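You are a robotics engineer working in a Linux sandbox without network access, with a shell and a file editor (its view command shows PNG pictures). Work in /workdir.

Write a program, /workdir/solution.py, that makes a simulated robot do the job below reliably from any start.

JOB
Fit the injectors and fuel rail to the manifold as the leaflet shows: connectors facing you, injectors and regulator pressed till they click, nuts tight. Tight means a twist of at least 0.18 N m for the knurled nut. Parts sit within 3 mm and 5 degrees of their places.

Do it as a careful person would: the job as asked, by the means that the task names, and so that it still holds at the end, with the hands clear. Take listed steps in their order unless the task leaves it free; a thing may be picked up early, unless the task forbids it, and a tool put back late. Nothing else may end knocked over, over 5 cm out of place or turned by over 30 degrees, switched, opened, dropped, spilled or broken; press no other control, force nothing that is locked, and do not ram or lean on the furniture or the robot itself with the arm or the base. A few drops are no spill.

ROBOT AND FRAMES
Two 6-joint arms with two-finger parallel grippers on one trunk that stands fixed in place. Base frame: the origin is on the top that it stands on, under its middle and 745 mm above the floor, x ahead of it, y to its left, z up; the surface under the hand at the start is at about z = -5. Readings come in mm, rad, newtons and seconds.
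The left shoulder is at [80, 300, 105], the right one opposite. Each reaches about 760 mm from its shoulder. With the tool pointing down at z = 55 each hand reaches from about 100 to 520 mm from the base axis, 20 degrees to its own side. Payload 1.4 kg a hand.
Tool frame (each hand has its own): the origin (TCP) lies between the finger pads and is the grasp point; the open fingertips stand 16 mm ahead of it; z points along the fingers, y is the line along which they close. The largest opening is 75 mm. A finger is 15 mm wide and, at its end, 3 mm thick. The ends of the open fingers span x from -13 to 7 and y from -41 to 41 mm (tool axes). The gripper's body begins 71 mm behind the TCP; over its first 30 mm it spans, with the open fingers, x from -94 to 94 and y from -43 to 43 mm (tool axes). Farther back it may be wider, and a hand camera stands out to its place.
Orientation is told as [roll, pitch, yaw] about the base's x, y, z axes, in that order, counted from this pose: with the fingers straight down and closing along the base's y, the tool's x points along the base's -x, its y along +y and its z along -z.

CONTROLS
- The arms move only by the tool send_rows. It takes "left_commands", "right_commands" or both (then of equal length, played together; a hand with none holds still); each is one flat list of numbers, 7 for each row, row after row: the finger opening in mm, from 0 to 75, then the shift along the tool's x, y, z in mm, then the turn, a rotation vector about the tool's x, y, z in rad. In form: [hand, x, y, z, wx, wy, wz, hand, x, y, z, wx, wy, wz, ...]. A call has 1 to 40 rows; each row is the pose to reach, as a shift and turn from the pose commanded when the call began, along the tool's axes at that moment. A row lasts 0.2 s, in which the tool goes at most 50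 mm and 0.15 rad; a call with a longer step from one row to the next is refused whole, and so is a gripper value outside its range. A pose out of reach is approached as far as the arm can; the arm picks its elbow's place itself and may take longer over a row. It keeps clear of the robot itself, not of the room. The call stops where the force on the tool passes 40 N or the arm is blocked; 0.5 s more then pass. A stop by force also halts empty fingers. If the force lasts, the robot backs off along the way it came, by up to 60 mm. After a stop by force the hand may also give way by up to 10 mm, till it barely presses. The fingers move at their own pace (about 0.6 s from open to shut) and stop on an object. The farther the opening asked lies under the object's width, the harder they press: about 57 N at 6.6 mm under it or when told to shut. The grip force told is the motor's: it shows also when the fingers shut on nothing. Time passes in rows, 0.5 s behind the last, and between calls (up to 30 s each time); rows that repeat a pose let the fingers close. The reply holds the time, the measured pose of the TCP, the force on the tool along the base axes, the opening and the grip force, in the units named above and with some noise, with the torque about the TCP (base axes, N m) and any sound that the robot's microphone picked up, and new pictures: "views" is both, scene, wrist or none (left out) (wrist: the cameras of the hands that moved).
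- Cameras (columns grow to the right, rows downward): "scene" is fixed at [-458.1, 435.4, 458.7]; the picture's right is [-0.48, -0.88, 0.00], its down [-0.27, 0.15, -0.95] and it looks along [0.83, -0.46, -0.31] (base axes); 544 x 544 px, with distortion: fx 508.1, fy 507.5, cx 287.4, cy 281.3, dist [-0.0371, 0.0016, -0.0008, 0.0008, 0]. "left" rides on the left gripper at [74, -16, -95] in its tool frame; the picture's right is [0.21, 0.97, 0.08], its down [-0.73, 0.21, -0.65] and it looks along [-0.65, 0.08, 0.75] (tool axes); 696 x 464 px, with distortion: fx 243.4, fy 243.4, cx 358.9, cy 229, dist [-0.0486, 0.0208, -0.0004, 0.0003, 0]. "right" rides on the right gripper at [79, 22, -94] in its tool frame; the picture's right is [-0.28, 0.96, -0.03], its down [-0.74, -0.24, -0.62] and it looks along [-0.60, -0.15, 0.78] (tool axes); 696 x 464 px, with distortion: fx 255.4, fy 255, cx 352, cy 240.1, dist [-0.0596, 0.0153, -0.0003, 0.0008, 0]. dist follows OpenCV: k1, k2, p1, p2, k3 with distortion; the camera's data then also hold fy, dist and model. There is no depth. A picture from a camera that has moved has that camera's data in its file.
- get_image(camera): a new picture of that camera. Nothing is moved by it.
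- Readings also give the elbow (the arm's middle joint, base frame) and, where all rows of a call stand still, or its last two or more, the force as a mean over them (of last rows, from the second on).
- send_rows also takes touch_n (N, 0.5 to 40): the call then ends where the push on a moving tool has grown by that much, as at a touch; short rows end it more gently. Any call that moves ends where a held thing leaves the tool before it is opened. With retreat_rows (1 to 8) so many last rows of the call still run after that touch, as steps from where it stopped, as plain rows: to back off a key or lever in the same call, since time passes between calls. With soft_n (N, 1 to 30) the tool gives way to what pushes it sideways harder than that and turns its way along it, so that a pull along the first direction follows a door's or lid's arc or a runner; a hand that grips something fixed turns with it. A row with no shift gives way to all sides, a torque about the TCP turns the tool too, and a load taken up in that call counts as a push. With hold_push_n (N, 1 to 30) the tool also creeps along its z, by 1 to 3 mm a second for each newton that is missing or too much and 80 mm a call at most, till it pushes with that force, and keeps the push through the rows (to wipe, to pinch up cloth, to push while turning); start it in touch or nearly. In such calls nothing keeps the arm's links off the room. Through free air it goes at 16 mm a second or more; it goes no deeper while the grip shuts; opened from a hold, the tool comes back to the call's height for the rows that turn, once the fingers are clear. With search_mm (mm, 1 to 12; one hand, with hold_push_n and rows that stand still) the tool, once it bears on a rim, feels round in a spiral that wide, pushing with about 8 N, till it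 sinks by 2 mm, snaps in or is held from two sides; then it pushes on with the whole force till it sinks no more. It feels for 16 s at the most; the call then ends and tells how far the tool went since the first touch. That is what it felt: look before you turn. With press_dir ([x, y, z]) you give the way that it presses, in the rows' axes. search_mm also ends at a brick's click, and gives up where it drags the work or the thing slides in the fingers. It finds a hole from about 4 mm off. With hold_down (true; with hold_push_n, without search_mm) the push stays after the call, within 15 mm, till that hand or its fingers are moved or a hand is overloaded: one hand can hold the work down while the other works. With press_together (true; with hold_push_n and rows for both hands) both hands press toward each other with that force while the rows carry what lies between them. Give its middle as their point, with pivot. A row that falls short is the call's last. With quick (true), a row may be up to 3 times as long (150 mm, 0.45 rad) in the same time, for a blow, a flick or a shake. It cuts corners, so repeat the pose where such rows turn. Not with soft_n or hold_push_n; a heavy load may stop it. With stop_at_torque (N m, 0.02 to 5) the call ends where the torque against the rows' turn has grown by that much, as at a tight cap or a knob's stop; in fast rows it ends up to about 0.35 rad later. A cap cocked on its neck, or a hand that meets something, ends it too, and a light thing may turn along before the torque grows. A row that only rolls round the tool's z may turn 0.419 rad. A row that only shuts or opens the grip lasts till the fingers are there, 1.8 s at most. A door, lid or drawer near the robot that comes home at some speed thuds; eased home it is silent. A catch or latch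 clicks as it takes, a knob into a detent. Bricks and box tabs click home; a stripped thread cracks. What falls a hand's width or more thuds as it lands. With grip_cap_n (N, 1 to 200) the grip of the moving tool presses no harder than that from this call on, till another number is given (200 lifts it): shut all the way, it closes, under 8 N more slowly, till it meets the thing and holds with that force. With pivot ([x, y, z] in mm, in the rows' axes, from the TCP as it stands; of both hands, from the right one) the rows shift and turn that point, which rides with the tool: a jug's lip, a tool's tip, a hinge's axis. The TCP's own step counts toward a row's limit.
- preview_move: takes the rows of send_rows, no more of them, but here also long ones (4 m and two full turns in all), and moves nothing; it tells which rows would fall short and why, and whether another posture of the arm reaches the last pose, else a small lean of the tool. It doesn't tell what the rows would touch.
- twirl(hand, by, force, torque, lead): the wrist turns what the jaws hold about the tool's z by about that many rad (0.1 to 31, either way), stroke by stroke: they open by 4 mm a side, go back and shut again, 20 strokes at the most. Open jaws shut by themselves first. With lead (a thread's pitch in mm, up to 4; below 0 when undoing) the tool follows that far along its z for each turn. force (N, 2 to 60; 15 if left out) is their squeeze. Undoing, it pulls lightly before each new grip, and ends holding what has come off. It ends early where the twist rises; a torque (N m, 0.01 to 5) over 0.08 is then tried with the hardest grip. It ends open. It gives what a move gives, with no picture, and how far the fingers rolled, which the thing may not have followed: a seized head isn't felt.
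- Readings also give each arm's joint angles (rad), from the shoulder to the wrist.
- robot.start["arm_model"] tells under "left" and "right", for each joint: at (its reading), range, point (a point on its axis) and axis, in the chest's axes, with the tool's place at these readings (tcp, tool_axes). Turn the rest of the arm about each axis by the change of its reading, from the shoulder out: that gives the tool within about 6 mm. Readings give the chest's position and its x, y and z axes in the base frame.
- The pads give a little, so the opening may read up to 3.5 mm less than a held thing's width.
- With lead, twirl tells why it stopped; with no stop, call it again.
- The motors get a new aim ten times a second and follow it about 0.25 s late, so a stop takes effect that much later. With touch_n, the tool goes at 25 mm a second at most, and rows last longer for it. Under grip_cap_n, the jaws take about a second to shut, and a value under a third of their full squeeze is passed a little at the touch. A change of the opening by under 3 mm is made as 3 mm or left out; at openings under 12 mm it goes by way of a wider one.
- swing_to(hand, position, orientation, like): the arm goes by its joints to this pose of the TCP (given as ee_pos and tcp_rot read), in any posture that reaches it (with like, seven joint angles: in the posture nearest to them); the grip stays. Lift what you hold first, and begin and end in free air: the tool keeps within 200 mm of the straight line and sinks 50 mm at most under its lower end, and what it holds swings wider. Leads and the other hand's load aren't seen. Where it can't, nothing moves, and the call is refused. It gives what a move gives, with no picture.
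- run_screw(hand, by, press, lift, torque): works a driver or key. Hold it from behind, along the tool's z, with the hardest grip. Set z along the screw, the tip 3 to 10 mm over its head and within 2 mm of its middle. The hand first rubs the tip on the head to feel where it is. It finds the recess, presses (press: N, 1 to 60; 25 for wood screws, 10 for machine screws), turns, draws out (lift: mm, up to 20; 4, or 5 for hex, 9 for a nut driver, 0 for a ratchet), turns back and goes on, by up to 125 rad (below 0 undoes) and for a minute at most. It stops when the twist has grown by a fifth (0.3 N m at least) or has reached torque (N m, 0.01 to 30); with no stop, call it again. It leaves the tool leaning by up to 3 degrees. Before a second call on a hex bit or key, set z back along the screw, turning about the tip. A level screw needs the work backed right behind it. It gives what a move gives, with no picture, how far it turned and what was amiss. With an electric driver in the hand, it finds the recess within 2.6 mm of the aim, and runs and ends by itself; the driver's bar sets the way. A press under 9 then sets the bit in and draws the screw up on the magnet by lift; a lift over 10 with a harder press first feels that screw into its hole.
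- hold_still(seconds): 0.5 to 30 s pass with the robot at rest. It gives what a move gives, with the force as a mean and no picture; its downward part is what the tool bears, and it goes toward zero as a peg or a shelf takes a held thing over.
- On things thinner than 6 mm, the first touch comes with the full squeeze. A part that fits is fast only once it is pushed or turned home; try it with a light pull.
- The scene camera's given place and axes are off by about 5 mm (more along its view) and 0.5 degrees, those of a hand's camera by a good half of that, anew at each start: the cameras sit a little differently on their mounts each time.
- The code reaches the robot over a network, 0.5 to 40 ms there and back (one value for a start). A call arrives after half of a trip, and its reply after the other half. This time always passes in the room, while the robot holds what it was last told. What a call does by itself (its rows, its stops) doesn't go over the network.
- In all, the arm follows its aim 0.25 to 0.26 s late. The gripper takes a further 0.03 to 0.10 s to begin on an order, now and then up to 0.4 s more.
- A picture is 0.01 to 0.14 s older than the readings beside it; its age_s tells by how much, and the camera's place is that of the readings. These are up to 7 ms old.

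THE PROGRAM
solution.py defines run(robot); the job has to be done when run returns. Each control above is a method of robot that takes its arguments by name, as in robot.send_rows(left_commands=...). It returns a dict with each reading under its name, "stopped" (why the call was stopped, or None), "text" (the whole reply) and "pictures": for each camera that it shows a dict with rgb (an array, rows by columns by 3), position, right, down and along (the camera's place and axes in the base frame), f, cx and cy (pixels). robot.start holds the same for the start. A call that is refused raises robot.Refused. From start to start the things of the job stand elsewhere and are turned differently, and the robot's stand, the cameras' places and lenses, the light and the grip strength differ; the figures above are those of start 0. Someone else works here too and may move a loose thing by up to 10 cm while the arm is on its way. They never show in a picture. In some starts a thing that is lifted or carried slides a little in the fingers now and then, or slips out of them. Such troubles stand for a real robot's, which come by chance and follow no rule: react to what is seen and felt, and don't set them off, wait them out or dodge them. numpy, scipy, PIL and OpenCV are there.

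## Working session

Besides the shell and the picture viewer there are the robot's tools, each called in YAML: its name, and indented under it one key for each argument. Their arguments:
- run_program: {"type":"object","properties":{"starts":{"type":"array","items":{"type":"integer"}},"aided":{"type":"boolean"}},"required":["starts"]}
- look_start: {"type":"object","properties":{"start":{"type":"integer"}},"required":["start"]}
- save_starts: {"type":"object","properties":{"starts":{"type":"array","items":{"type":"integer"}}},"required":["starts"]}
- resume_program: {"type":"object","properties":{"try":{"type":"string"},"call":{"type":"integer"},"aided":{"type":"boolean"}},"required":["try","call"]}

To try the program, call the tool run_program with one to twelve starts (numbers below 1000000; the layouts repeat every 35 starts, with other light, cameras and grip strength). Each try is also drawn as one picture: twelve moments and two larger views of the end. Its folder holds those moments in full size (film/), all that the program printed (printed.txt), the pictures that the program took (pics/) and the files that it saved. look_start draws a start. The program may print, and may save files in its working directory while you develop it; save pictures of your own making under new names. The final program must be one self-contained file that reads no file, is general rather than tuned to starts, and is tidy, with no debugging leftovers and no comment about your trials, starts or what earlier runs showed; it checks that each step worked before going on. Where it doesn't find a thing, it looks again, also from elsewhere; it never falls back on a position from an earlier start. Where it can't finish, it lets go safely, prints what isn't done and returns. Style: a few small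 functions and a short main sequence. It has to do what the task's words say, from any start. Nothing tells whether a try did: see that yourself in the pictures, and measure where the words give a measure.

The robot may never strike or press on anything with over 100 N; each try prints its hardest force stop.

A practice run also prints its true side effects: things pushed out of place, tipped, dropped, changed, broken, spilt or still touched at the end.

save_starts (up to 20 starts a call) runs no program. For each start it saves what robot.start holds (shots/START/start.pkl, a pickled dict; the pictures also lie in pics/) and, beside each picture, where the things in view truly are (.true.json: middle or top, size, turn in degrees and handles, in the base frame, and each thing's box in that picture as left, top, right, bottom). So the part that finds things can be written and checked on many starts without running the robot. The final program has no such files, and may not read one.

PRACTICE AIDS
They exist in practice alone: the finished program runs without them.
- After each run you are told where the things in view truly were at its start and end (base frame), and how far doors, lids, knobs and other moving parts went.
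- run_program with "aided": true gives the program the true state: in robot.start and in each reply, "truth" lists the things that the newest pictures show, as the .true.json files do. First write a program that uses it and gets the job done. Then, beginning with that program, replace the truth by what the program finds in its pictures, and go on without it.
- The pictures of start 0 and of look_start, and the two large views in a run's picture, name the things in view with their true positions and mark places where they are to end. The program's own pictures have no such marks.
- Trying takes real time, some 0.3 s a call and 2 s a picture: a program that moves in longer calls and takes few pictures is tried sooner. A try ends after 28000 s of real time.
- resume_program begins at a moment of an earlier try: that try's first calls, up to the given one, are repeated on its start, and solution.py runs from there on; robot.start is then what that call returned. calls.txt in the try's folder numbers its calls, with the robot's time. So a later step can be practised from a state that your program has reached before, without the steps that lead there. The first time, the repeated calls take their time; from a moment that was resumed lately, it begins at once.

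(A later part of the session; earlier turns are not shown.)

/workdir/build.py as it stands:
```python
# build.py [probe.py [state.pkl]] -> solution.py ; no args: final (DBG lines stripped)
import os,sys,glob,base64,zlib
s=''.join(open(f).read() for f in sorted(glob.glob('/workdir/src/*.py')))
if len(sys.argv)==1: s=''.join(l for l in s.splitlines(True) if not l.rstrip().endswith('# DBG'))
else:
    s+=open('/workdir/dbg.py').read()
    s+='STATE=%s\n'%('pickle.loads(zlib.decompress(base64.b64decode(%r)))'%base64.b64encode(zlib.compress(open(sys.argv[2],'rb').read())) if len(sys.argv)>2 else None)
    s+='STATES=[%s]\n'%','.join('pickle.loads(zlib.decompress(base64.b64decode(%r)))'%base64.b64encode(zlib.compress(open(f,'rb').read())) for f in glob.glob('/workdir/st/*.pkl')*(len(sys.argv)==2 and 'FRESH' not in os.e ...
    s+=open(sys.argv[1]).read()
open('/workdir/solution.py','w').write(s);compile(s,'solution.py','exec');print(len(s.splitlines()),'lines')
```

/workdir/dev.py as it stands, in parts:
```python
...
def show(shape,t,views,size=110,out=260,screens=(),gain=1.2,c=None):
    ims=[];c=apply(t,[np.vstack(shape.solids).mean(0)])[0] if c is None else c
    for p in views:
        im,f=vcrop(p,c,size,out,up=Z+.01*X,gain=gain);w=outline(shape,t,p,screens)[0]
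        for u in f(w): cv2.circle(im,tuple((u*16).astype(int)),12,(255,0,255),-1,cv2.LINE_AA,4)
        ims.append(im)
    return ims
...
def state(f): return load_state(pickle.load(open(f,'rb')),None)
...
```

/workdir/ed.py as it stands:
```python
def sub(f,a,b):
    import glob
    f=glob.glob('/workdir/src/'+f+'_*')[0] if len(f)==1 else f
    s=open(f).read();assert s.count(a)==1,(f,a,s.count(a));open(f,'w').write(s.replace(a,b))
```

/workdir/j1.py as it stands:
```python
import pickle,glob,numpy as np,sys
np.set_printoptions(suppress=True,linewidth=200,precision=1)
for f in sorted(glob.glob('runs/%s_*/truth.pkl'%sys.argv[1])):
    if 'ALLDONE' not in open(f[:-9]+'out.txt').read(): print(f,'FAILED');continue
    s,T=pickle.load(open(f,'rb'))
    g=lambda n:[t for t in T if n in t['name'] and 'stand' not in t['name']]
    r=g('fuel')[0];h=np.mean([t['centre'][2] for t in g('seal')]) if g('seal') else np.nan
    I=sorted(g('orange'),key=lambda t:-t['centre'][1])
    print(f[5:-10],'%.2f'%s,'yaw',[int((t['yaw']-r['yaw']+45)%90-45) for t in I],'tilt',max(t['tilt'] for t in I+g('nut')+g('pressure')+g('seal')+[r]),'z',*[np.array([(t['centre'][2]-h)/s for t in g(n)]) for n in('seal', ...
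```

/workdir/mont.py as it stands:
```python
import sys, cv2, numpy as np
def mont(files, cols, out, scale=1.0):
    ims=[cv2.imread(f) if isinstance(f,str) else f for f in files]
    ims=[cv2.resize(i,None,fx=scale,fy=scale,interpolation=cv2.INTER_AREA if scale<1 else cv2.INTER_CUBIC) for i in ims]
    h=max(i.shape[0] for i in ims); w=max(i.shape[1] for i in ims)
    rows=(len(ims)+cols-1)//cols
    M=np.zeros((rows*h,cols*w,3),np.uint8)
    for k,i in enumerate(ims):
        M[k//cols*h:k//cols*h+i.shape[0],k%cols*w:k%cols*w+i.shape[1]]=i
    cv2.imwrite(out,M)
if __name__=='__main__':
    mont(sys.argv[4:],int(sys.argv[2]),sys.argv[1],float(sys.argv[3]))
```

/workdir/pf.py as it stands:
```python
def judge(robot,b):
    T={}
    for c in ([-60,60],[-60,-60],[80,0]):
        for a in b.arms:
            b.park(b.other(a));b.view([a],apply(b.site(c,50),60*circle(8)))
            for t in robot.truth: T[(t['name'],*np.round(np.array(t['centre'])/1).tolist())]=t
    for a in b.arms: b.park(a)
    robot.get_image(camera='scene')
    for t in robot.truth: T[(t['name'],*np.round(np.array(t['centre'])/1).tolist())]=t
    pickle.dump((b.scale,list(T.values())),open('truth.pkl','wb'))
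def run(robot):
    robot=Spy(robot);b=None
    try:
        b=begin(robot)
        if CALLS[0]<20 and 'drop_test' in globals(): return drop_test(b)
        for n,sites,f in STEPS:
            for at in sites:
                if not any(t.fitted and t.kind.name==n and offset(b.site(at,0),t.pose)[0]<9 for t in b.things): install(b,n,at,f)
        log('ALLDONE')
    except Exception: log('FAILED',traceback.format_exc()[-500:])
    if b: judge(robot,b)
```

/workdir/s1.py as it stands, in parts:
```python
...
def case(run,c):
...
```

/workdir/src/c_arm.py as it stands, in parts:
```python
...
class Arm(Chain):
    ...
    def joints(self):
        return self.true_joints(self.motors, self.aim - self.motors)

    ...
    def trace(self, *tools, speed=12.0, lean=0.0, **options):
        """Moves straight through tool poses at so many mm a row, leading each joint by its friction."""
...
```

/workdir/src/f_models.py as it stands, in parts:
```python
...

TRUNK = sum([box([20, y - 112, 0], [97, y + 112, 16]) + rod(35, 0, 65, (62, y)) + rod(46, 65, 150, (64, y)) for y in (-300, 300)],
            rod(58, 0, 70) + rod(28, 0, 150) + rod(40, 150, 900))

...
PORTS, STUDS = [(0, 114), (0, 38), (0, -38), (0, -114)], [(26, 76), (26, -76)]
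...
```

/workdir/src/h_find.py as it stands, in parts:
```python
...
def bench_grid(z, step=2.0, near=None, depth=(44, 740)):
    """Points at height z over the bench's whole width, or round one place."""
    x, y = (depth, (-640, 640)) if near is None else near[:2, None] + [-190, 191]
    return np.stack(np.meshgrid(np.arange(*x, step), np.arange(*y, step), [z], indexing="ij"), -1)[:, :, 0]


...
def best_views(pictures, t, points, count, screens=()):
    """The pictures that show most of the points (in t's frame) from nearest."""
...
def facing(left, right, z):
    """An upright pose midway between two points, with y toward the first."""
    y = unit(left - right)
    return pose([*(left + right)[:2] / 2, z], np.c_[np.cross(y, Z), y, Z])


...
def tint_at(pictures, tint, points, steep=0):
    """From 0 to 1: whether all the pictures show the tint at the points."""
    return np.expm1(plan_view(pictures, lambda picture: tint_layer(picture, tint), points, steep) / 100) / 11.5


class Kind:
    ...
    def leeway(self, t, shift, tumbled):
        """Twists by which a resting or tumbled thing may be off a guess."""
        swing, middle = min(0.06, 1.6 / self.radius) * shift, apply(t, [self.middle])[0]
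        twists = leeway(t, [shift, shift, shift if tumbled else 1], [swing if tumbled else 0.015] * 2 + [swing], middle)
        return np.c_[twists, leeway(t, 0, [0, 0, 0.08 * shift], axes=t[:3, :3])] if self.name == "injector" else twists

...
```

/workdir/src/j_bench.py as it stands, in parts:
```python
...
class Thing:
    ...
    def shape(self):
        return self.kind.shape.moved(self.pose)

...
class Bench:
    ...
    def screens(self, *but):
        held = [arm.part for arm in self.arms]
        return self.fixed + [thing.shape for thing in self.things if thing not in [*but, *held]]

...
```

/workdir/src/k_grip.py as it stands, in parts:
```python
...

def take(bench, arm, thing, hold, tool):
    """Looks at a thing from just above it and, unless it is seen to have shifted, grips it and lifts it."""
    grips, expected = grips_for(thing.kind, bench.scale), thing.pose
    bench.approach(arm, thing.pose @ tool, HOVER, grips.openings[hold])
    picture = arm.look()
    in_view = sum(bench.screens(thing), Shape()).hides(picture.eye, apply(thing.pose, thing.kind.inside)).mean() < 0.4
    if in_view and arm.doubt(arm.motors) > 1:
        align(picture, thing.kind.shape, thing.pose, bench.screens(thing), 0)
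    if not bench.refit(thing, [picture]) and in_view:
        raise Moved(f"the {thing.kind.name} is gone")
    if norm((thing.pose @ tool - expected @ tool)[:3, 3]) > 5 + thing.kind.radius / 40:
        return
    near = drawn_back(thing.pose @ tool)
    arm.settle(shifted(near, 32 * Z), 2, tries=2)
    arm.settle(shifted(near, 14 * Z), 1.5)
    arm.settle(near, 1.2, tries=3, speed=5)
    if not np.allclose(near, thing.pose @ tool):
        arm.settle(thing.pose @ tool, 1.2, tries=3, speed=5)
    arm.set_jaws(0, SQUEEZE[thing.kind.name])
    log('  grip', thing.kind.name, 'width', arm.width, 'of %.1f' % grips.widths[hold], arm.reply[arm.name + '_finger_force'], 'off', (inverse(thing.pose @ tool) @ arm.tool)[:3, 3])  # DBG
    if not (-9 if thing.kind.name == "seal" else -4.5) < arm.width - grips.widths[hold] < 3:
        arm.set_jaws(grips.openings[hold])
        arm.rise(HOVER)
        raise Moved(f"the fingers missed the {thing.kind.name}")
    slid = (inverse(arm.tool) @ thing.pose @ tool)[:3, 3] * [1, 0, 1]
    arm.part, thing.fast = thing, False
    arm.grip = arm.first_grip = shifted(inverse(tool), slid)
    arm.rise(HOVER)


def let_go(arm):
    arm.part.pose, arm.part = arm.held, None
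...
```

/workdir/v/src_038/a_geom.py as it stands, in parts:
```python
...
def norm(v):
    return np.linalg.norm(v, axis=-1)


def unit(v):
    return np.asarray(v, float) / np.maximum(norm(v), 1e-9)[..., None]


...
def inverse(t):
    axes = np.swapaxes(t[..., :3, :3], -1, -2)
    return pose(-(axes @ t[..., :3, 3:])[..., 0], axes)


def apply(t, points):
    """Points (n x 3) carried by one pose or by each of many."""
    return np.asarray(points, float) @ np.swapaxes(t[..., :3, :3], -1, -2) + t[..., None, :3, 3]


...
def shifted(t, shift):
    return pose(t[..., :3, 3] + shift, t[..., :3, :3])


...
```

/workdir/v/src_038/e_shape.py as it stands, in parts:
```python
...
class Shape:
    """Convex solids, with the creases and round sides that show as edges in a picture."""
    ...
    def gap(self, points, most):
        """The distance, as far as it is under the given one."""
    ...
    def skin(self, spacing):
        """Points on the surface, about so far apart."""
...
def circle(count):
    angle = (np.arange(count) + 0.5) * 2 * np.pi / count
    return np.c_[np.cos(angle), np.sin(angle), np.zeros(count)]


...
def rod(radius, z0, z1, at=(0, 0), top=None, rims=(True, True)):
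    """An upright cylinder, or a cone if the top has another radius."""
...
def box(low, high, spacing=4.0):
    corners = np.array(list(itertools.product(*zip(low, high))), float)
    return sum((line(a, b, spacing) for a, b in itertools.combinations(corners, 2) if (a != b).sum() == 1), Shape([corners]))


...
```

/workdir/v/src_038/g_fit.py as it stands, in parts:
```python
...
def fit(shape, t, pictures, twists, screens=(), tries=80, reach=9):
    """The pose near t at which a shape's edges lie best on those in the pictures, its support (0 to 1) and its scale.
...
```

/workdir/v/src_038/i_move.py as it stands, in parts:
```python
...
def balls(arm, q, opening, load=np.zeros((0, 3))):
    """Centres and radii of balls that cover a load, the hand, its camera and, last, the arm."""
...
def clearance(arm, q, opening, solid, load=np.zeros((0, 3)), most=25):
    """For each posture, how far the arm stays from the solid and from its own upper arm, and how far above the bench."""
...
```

```bash
cd /workdir
cat > e.py <<'E'
from ed import sub
sub('f','''TRUNK = sum([box([20, y - 112, 0], [97, y + 112, 16]) + rod(35, 0, 65, (62, y)) + rod(46, 65, 150, (64, y)) for y in (-300, 300)],
            rod(58, 0, 70) + rod(28, 0, 150) + rod(40, 150, 900))''','''TRUNK = sum([box([20, y - 112, 0], [97, y + 112, 16]) + box([23, y - 101, 38], [97, y + 101, 66])
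             + rod(35, 0, 65, (62, y)) + rod(46, 65, 150, (64, y)) for y in (-300, 300)],
            rod(58, 0, 70) + rod(28, 0, 150) + rod(40, 150, 900))''')
sub('k','''def take(bench''','''def way_out(bench, thing):
    """The shortest slide after which a thing can go straight up, as the arms' mounts overhang the bench."""
    slides = np.multiply.outer(np.arange(0, 160, 8), circle(16))
    skins = apply(thing.pose, thing.kind.shape.skin(4)) + slides[:, :, None]
    under = np.minimum(TRUNK.gap(skins + 20 * Z, 6), TRUNK.gap(skins + 45 * Z, 6)).min(-1) < 5
    room = sum(bench.screens(thing), Shape()).gap(skins + 5 * Z, 2).min(-1)
    barred = np.minimum.accumulate(room) < room[0] - 1
    return slides.reshape(-1, 3)[np.argmin(norm(slides) + 1000 * under + 300 * barred)]


def take(bench''')
sub('k','''shifted(inverse(tool), slid)
''','''shifted(inverse(tool), slid)
    if (slide := way_out(bench, thing)).any():
        thing.pose = shifted(thing.pose, slide)
        arm.trace(shifted(arm.tool, 4 * Z), shifted(arm.tool, slide + 4 * Z), speed=5)
''')
E
PYTHONPATH=. python3 e.py; cat k9.py; python3 k9.py | tail -25; cat > q6.py <<'E'
from dev import *
b=state('st/17.pkl')
for th in b.things:
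    t0=time.time();print(th.kind.name,way_out(b,th),'%.2f'%(time.time()-t0),end='; ')
E
python3 q6.py
```

```text
from dev import *
import re
for f in sorted(glob.glob('runs/0[2-9]*/out.txt')):
    for l in open(f):
        if "robot's body" in l and 'MISHAP' not in l and l[0].isdigit():
            c=int(l.split()[0]);g=f[:-7]+'s/%04d_state.pkl'%c
            if not os.path.exists(g): continue
            try: b=state(g)
            except Exception: continue
            a=b.arms['right hand' in l];E=np.array([(a.forward(a.motors)@a.told_mount)[:3,3],(a.tool@a.mount)[:3,3]])
            print(f[5:16],c,a.name[0],E[0].round(),TRUNK.distance(E).round(),a.told_mount[:3,3].round())
R=[]
for f in sorted(glob.glob('runs/03[5-7]*/pics/*.json')):
    j=json.load(open(f));p=np.array(j.get('position',[999]*3),float)
    if p[0]<170 and p[2]<200: R.append((TRUNK.distance(p[None])[0].round(),f[5:-5],p.round()))
for r in sorted(R,key=lambda r:r[0])[:6]: print(*r)
034_start2/ 401 r [ 58. 172.  66.] [27. 40.] [ 79.  14. -92.]
037_start20 1514 r [  39. -180.   66.] [19. 10.] [ 83.  21. -94.]
037_start20 1523 r [  45. -200.   68.] [2. 6.] [ 83.  21. -94.]
037_start20 1537 r [  35. -173.   58.] [26. 18.] [ 83.  21. -94.]
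037_start21 541 l [120. 242.  62.] [23. 21.] [ 83. -17. -97.]
037_start21 624 l [114. 238.  66.] [17. 14.] [ 83. -17. -97.]
037_start21 631 l [123. 236.  62.] [26. 23.] [ 83. -17. -97.]
037_start21 662 l [120. 247.  99.] [31. 28.] [ 83. -17. -97.]
037_start22 720 r [ 89. 183.  65.] [16.  9.] [ 82.  22. -95.]
037_start3/ 454 l [128. 250. 110.] [36. 33.] [ 78. -17. -97.]
037_start3/ 654 l [125. 247.  98.] [32. 33.] [ 78. -17. -97.]
038_start14 453 r [  68. -236.  156.] [19. 21.] [ 82.  22. -93.]
038_start16 660 r [ 176. -209.  187.] [99. 96.] [ 85.  23. -98.]
038_start16 798 r [ 178. -211.  186.] [99. 96.] [ 85.  23. -98.]
038_start16 903 r [ 178. -213.  186.] [98. 96.] [ 85.  23. -98.]
038_start16 989 r [ 226. -217.  139.] [129. 127.] [ 85.  23. -98.]
6.0 037_start21/pics/353_right [-10. -44. 147.]
17.0 037_start21/pics/673_left [114. 236.  81.]
21.0 037_start19/pics/743_left [-29.  54. 146.]
21.0 037_start20/pics/1580_right [  40. -180.   87.]
21.0 037_start22/pics/772_right [ 92. 180.  87.]
25.0 037_start21/pics/679_left [122. 234.  90.]
rail [6.65 4.44 0.  ] 0.37; seal [0. 0. 0.] 0.01; seal [0. 0. 0.] 0.01; seal [0. 0. 0.] 0.01; seal [0. 0. 0.] 0.01; injector stand [0. 0. 0.] 0.16; regulator stand [0. 0. 0.] 0.07; injector [0. 0. 0.] 0.08; injector [0. 0. 0.] 0.03; injector [0. 0. 0.] 0.04; injector [0. 0. 0.] 0.03; regulator [0. 0. 0.] 0.11; nut [0. 0. 0.] 0.03; nut [0. 0. 0.] 0.01; spacer [0. 0. 0.] 0.03; spacer [0. 0. 0.] 0.03; 
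```

```bash
cd /workdir && cat > e.py <<'E'
from ed import sub
sub('f','box([23, y - 101, 38], [97, y + 101, 66])','box([22, y - 107, 38], [98, y + 107, 66])')
sub('k','[:, :3, 3], 62), 62, 38)','[:, :3, 3], 52), 52, 30)')
E
PYTHONPATH=. python3 e.py; for c in 660 798 903 989; do A=$((c-12)) N=5 W=230 ./lg 038_start16 "plan|reach|travel|!!" | head -4; grep "^$c .*MISHAP" runs/038_start16/out.txt | grep -o "\['.*check'\]"; done; grep -h "MISHAP" runs/03[78]_*/out.txt | sed -E "s/^[0-9]+ [0-9]+ MISHAP //; s/\[\(\[.*//; s/[0-9]+//g; s/left|right/X/g; s/\(the readings.*measured one//" | cut -c1-190 | sort | uniq -c | sort -rn | head -40
```

```text
651 1008 travel left 1 [0.57 0.49 1.31 0.82 0.88 -0.86]
653 1012 plan injector [186.67 -202.43 10.2 ] direct 2.36 right hold 0 pitch -60 [403.65 -149.75 35.45]
654 1014 travel left 1 [-0.33 -0.57 1.88 1.31 1.54 -0. ]
656 1020 travel right 2 [1.67 -0.41 2.59 1.17 2.02 -1.21]
['set_in', 'bring', 'take', 'settle', 'trace', 'play', 'check']
791 1232 plan injector [187.13 -201.07 10.62] direct 2.34 right hold 0 pitch -60 [418.38 -230.07 35.46]
792 1233 travel left 3 [-0.33 -0.57 1.88 1.31 1.54 -0. ]
794 1238 travel right 2 [1.67 -0.43 2.59 1.17 2.02 -1.22]
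798 1247 !! send_rows None right hand out of reach approached as far as the arm can: row 1 (row 1: the arm would meet the robots body; short by 7 mm and 0.017 rad)
['set_in', 'bring', 'take', 'settle', 'trace', 'play', 'check']
894 1394 travel left 1 [0.72 0.6 1.21 0.43 1.06 0.75]
896 1398 plan injector [187.24 -201.35 10.39] direct 2.37 right hold 0 pitch -60 [433.12 -310.38 35.47]
897 1400 travel left 1 [-0.33 -0.57 1.88 1.31 1.54 -0. ]
899 1405 travel right 2 [1.67 -0.45 2.6 1.16 2.02 -1.22]
['set_in', 'bring', 'take', 'settle', 'trace', 'play', 'check']
977 1513 travel right 1 [-0.6 0.08 1.94 1.5 1.3 0.29]
980 1517 travel right 1 [-0.45 -0.07 2.18 1.06 1.16 0.96]
982 1519 plan injector [185.2 -201.85 9.69] direct 3.92 right hold 0 pitch -82 [433.12 -310.38 35.47]
983 1524 travel right 2 [1.22 -0.58 2.51 1.22 1.68 -1.75]
['set_in', 'bring', 'take', 'settle', 'trace', 'play', 'check']
     52 the seal is gone ['set_in', 'bring', 'take'] 
     30 the rail can't be brought to its place ['set_in', 'bring'] 
     29 no hand can take the seal ['set_in', 'bring', 'plan'] 
     13 the X arm stopped: a row fell short ['set_in', 'bring', 'take', 'settle', 'trace', 'play', 'check'] 
     10 the seal is gone ['set_aside', 'take'] 
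     10 the X arm stopped: stopped in row  (X hand): the held thing X the tool; the commanded pose is now the measured one ['set_in', 'bring', 'take', 'rise', 'trace', 'play', 'check'] 
     10 the X arm stopped: stopped in row  (X hand): the held thing X the tool; the commanded pose is now the measured one ['set_in', 'bring', 'put_down', 'approach', 'travel', 'glide', 'play', 'che
      5 the X arm stopped: stopped in row  (X hand): the held thing X the tool; the commanded pose is now the measured one ['set_in', 'bring', 'approach', 'travel', 'glide', 'play', 'check'] 
      4 the fingers missed the seal ['set_in', 'bring', 'take'] 
      3 the regulator is gone ['set_in', 'bring', 'take'] 
      3 the rail doesn't go in ['set_in', 'feel_in'] 
      3 the injector is gone ['set_in', 'bring', 'take'] 
      3 the injector doesn't go in ['set_in', 'feel_in'] 
      2 the seal was pushed along ['shove'] 
      2 the seal was X to rock ['put_down'] 
      2 the fingers missed the regulator ['set_in', 'bring', 'take'] 
      2 the X arm stopped: stopped in row  (X hand): the force on the tool passed its limit at  N  ['push_seal', 'press', 'trace', 'play', 'check'] 
      2 the X arm stopped: stopped (X hand): the held thing X the tool; the commanded pose is now the measured one ['set_in', 'bring', 'approach', 'travel', 'recall_aim', 'check'] 
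      2 the X arm stopped: a row fell short ['set_in', 'bring', 'take', 'approach', 'travel', 'glide', 'play', 'check'] 
      1 the spacer was pushed along ['shove'] 
      1 the spacer was pushed along ['set_aside', 'shove'] 
      1 the spacer is gone ['set_in', 'bring', 'take'] 
      1 the regulator was pushed along ['shove'] 
      1 the rail is gone ['set_in', 'bring', 'take'] 
      1 the nut was pushed along ['shove'] 
      1 the injector was pushed along ['shove'] 
      1 the fingers missed the rail ['set_in', 'bring', 'take'] 
      1 the X arm stopped: stopped in row  (X hand): the held thing X the tool; the commanded pose is now the measured one ['set_in', 'feel_in', 'settle', 'trace', 'play', 'check'] 
      1 the X arm stopped: stopped in row  (X hand): the held thing X the tool; the commanded pose is now the measured one ['set_in', 'bring', 'put_down', 'settle', 'trace', 'play', 'check'] 
      1 the X arm stopped: stopped in row  (X hand): the force on the tool passed its limit at  N  ['set_in', 'bring', 'take', 'settle', 'trace', 'play', 'check'] 
      1 the X arm stopped: stopped in row  (X hand): the force on the tool passed its limit at  N  ['set_in', 'bring', 'approach', 'travel', 'glide', 'play', 'check'] 
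      1 the X arm stopped: stopped (X hand): the held thing X the tool; the commanded pose is now the measured one ['set_in', 'bring', 'put_down', 'approach', 'travel', 'recall_aim', 'check'] 
      1 the X arm finds no free way ['set_in', 'bring', 'take', 'approach', 'travel', 'route'] 
      1 no hand can take the spacer ['set_in', 'bring', 'plan'] 
```

```bash
cd /workdir && cat > k9.py <<'E'
from dev import *
import re
for f in sorted(glob.glob('runs/0[2-9]*/out.txt')):
    for l in open(f):
        if "robot's body" in l and 'MISHAP' not in l and l[0].isdigit():
            c=int(l.split()[0]);g=f[:-7]+'s/%04d_state.pkl'%c
            if not os.path.exists(g): continue
            try: b=state(g)
            except Exception: continue
            a=b.arms['right hand' in l];o=[]
            for q in a.motors,a.joints:
                C,r=balls(a,q,a.width);G=TRUNK.gap(C,150)-r;o+=[G.argmin()-len(G),G.min().round()]
            print(f[5:16],c,a.name[0],*o,clearance(a,a.joints[None],a.width,Shape(),most=100)[0],a.joints,C[G.argmin()].round())
E
python3 k9.py
```

```text
034_start2/ 401 r -3 -4.0 -3 -1.0 [100.] [1.48 0.84 1.02 1.45 2.31 1.7 ] [ 84.  27. 276.]
037_start20 1514 r -7 -5.0 -7 -13.0 [19.85] [ 1.14 -0.8   2.7   0.8   2.04  0.78] [  32. -189.   73.]
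037_start20 1523 r -7 -10.0 -7 -10.0 [11.01] [ 0.77 -1.09  2.81  0.75  1.64  0.5 ] [  35. -209.   76.]
037_start20 1537 r -7 2.0 -7 -9.0 [27.49] [ 1.26 -0.61  2.65  0.82  2.13  0.87] [  28. -182.   65.]
037_start21 541 l -7 -6.0 -7 -9.0 [24.37] [ 0.01 -0.78  2.76  0.7   1.79  0.49] [109. 236.  73.]
037_start21 624 l -7 -10.0 -7 -11.0 [20.81] [ 0.14 -0.96  2.76  0.79  1.91  0.56] [102. 232.  75.]
037_start21 631 l -7 -4.0 -7 -7.0 [27.66] [ 0.17 -0.67  2.71  0.73  1.94  0.57] [111. 230.  73.]
037_start21 662 l -7 10.0 -7 8.0 [14.25] [-0.11 -0.86  2.65  0.82  1.66  0.4 ] [108. 241. 109.]
037_start22 720 r -7 -10.0 -7 -14.0 [100.] [1.39 0.75 1.2  0.96 2.18 1.31] [ 75. 191.  72.]
037_start3/ 454 l -7 10.0 -7 9.0 [9.79] [ 0.25 -0.72  2.55  0.81  1.88  0.32] [113. 244. 120.]
037_start3/ 654 l -7 13.0 -7 11.0 [11.29] [ 0.23 -0.77  2.61  0.79  1.91  0.4 ] [111. 240. 108.]
038_start14 453 r -7 -0.0 -7 1.0 [5.61] [ 0.71 -0.1   2.4   1.25  1.62  0.22] [  60. -233.  162.]
038_start16 660 r -251 -2.0 -825 -4.0 [17.43] [ 1.67 -0.41  2.59  1.17  2.02 -1.21] [  40. -192.   66.]
038_start16 798 r -251 -1.0 -825 -4.0 [17.27] [ 1.66 -0.43  2.59  1.16  2.01 -1.22] [  40. -192.   67.]
038_start16 903 r -251 -0.0 -825 -4.0 [16.04] [ 1.66 -0.45  2.6   1.16  2.01 -1.22] [  41. -192.   67.]
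038_start16 989 r -794 -2.0 -794 -2.0 [7.52] [ 1.22 -0.57  2.64  1.07  1.66 -1.74] [  89. -206.   67.]
```

```bash
cd /workdir && rm st/16.pkl st/17.pkl; python3 s1.py 038_start17 1336 | tail -1; python3 s1.py 038_start15 325 | tail -1; df -h /workdir | tail -1; du -sh runs; FRESH=1 python3 build.py pf.py
```

```text
038_start17 1336 rail 32 None true (array([ 124., -176.,   69.]), 24.0, 180.0) found [] 31s
038_start15 325 seal 32 None true (array([739., 242.,   1.]), 110.0, 177.0) found [('seal', array([758., 213.,  10.]), 48, 20)] 7s
/dev/vda        252G  9.6G   72G  12% /
7.6G	runs
2034 lines
```

```bash
cd /workdir && cat > q7.py <<'E'
from s1 import *
b,th,near,P,tr=case('038_start17',int(sys.argv[1]));kind=th.kind;scale=b.scale;screens=b.screens();pictures=P
grid, patch, streaks, found = bench_grid(14, depth=(-140, 780)), bench_grid(0, near=np.zeros(3)) / scale, [], []
plain = np.float32(tint_at(pictures, "plain", grid, 2) * (sum(screens, Shape()).gap(grid, 6) > 5))
for way in circle(360)[:180]:
    across, along = abs(patch @ np.cross(Z, way)), abs(patch @ way)
    match = cv2.filter2D(plain, -1, 1.6 * (along < 156) * (across < 9) - 0.6 * (along < 175) * (across < 20))
    streaks.append((match.max(), grid.reshape(-1, 3)[match.argmax()], way))
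m, spot, way = max(streaks, key=lambda streak: streak[0]);print(m,spot,way)
for end, rest in itertools.product((way, -way), kind.rests):
    t = facing(spot + end, spot - end, 0) @ shifted(rest, apply(rest, [[0, -12 * scale, 22]])[0] * [-1, -1, 0])
    views = best_views(pictures, t, np.c_[PORTS, [23] * 4], 6, screens)
    for shift in 4, 1.5:
        twists = leeway(t, shift, [0.012, 0.03 * shift, 0.012], apply(t, [kind.middle])[0], t[:3, :3])
        t, support, _ = fit(kind.shape, t, views, twists, screens, 120, 6 + 2 * shift)
    print('%.2f'%support,t[:3,3],end='; ')
cv2.imwrite('v/a.png',np.uint8(255*plain))
E
python3 q7.py 1336
```

```text
761.7298 [  70. -120.   14.] [-0.99  0.15  0.  ]
0.14 [  59.3  -109.09  -11.32]; 0.13 [ 66.11 -95.42  10.52]; 0.10 [  56.49 -129.94   25.91]; 0.14 [  75.47 -124.19   30.33]; 0.12 [  87.98 -115.86    3.75]; 0.15 [  77.09 -143.26   11.33]; 0.07 [  84.   -108.97   28.64]; 0.12 [  58.43 -117.04   33.23]; 
```

View /workdir/v/a.png

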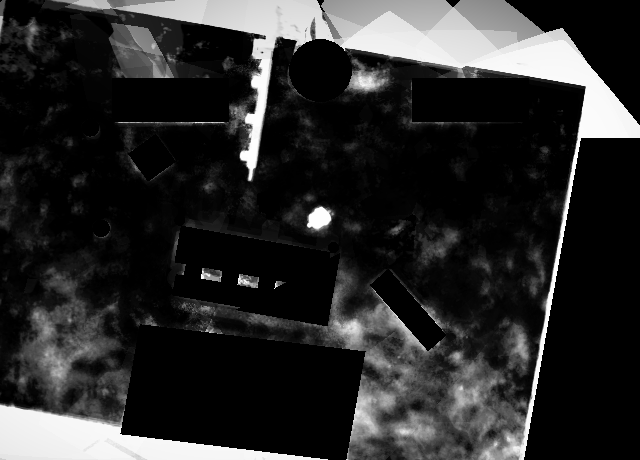

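```bash
cd /workdir && cat src/g_fit.py | sed -n 1,90p; cat > q8.py <<'E'
from s1 import *
b,th,near,P,tr=case('038_start17',int(sys.argv[1]));kind=th.kind;scale=b.scale;screens=b.screens();pictures=P
spot=np.array([70,-120,14.]);way=unit(np.array([-0.99,.15,0]))
rest=kind.rests[1];end=-way;R=[]
for s in (-28,-14,0,14,28):
    t = facing(spot +s*way+ end, spot+s*way - end, 0) @ shifted(rest, apply(rest, [[0, -12 * scale, 22]])[0] * [-1, -1, 0]);t0=t
    views = best_views(pictures, t, np.c_[PORTS, [23] * 4], 6, screens)
    for shift in 4, 1.5:
        twists = leeway(t, shift, [0.012, 0.03 * shift, 0.012], apply(t, [kind.middle])[0], t[:3, :3])
        t, support, _ = fit(kind.shape, t, views, twists, screens, 120, 6 + 2 * shift)
    print('%.2f'%support,t[:3,3],t0[:3,3],end='; ');R.append((support,t,views,t0))
_,t,views,t0=max(R,key=lambda r:r[0])
ims=show(kind.shape,t,views,400,440);cv2.imwrite('v/a.png',np.vstack([np.hstack(ims[:3]),np.hstack(ims[3:6])]))
E
python3 q8.py 1336
```

```text
# ---------------------------------------------------------------- fitting shapes to pictures

def leeway(t, shift, turn, about_point=None, axes=np.eye(3)):
    """Twists (columns) by which a pose may be off: shifts along the given axes and turns about them."""
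    lever = t[:3, 3] - (t[:3, 3] if about_point is None else about_point)
    turns = axes * turn
    twists = np.block([[axes * shift, np.cross(turns.T, lever).T], [np.zeros((3, 3)), turns], [np.zeros((1, 6))]])
    return twists[:, twists.any(0)]


def outline(shape, t, picture, screens=()):
    """The edges that a picture should show of a shape: points, pixels, normals and weights."""
    eye = apply(np.linalg.inv(t), [picture.eye])[0]
    points, ways = shape.edges(eye)
    world = apply(t, points)
    shown = np.flatnonzero(picture.shows(world))
    shown = shown[~shape.hides(eye, points[shown])]
    for screen in screens:
        shown = shown[~screen.hides(picture.eye, world[shown])]
    pixels = picture.project(world[shown])
    along = picture.project(world[shown] + 0.2 * ways[shown] @ t[:3, :3].T) - pixels
    return world[shown], pixels, unit(along[:, ::-1] * [1, -1]), np.minimum(1, 5 * norm(along))


def edge_peaks(picture, pixels, normals, steps):
    """At each step along each normal: how clear an edge lies there, and exactly where."""
    across = pixels[:, None] + np.r_[steps[0] - 1, steps[0] - 0.5, steps, steps[-1] + 0.5, steps[-1] + 1][:, None] * normals[:, None]
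    a, b = (picture.sample(across + side * normals[:, None, ::-1] * [1, -1]) for side in (-0.8, 0.8))
    change = norm((a + b)[:, 2:] - (a + b)[:, :-2]) / 2
    before, peak, after = change[:, :-2], change[:, 1:-1], change[:, 2:]
    clear = np.maximum(peak - 0.6 * norm(a - b)[:, 2:-2], 0) * (peak > before) * (peak >= after)
    exact = steps + np.clip((after - before) / (4 * np.maximum(2 * peak - before - after, 1e-6)), -0.25, 0.25)
    return clear ** 2 / (clear ** 2 + 2.5 ** 2) * (0.6 + 0.4 * clear / (clear + 10)), exact


def edge_pass(shape, t, pictures, twists, screens, guesses, reach, blurs):
    """Moves guesses (multiples of the twists) to where edges agree. Returns the best, its support and its firmness."""
    steps, rows = np.arange(-2 * int(reach), 2 * int(reach) + 1) / 2, []
    for picture in pictures:
        points, pixels, normals, weights = outline(shape, t, picture, screens)
        if len(points) > 8:
            slope = ((picture.project(points[:, None] + 0.1 * np.eye(3)) - pixels[:, None]) * normals[:, None]).sum(-1) / 0.1
            lever = points - t[:3, 3]
            rows.append((np.c_[slope, np.cross(lever, slope), (lever * slope).sum(1)] @ twists,
                         weights / np.sqrt(1 + weights.sum() / 40), *edge_peaks(picture, pixels, normals, steps)))
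    if not rows:
        return guesses[0], 0.0, np.eye(twists.shape[1])
    slopes, weights, clear, exact = map(np.concatenate, zip(*rows))
    size, lines, centre = twists.shape[1], np.arange(len(slopes)), guesses[0]
    squares = (slopes[:, :, None] * slopes[:, None]).reshape(len(slopes), -1)
    for blur in blurs:
        kernel = np.exp(-((steps[:, None] - steps) / blur) ** 2 / 2)
        found = clear @ kernel
        target = (clear * exact) @ kernel / (found + 1e-6)
        found[:, [0, -1]] = 0
        for _ in range(4):
            index = np.clip(np.rint(2 * ((guesses - centre) @ slopes.T - steps[0])), 0, len(steps) - 1).astype(int)
            near = found[lines, index]
            trust = weights * near / (near + 0.3) / (0.25 + 0.25 * blur ** 2)
            firmness = (trust @ squares).reshape(-1, size, size) + np.eye(size)
            guesses = centre + np.linalg.solve(firmness, ((trust * target[lines, index]) @ slopes - centre)[..., None])[..., 0]
        support = np.minimum(near, 1) @ weights
        order = np.argsort(0.3 * (guesses ** 2).sum(1) - support)[:len(guesses) // 2 + 1]
        guesses = guesses[order]
    return guesses[0], support[order[0]] / weights.sum(), firmness[order[0]]


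def fit(shape, t, pictures, twists, screens=(), tries=80, reach=9):
    """The pose near t at which a shape's edges lie best on those in the pictures, its support (0 to 1) and its scale.

    A seventh row of the twists lets the scale change.
    """
    x = np.zeros(twists.shape[1])
    passes = [(tries, reach, np.geomspace(reach / 3, 0.9, 6)), (tries // 8, 4, (1.3, 1.0, 0.8)), (0, 3, (0.8, 0.7))]
    for count, reach, blurs in passes[tries == 0:]:
        guesses = x + np.random.default_rng(0).normal(size=(count + 1, len(x))) * (np.arange(count + 1) > 0)[:, None] * (1 if count == tries else 0.2)
        change = twists @ x
        x, support, _ = edge_pass(shape.moved(scale=1 + change[6]) if change[6] else shape, nudge(t, change[:6]), pictures,
                                  twists, screens, guesses, reach, blurs)
    change = twists @ x
    return nudge(t, change[:6]), support, 1 + change[6]
0.13 [ 113.99 -148.64   11.04] [ 106.03 -147.71   11.63]; 0.14 [  85.76 -144.4    11.1 ] [  92.19 -145.61   11.63]; 0.15 [  77.02 -143.14   10.89] [  78.34 -143.52   11.63]; 0.30 [  58.11 -140.3     9.89] [  64.5  -141.42   11.63]; 0.31 [  58.07 -140.3     9.87] [  50.66 -139.32   11.63]; 
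```

View /workdir/v/a.png

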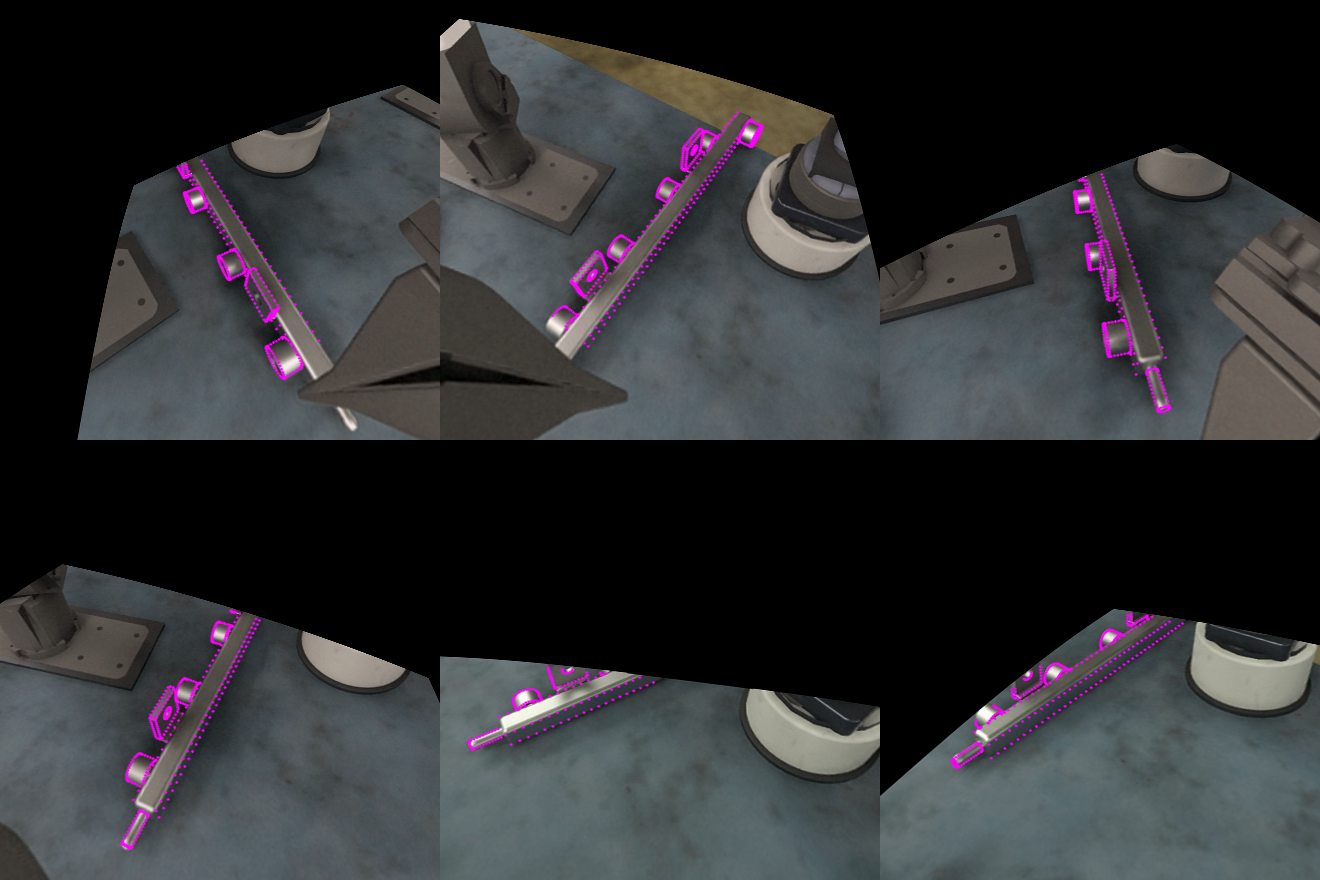

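```bash
cd /workdir && cat > e.py <<'E'
from ed import sub
sub('h','''    for end, rest in itertools.product((way, -way), kind.rests):
        t = facing(spot + end, spot - end, 0) @ shifted(rest, apply(rest, [[0, -12 * scale, 22]])[0] * [-1, -1, 0])''','''    for end, rest, middle in itertools.product((way, -way), kind.rests, (-30, -12, 6)):
        t = facing(spot + end, spot - end, 0) @ shifted(rest, apply(rest, [[0, middle, 22]])[0] * [-1, -1, 0])''')
E
PYTHONPATH=. python3 e.py; python3 s1.py 038_start17 1336 | tail -1;  FRESH=1 python3 build.py pf.py
```

```text
038_start17 1336 rail 32 None true (array([ 124., -176.,   69.]), 24.0, 180.0) found [('rail', array([  50., -118.,   12.]), 89, -9)] 37s
2034 lines
```

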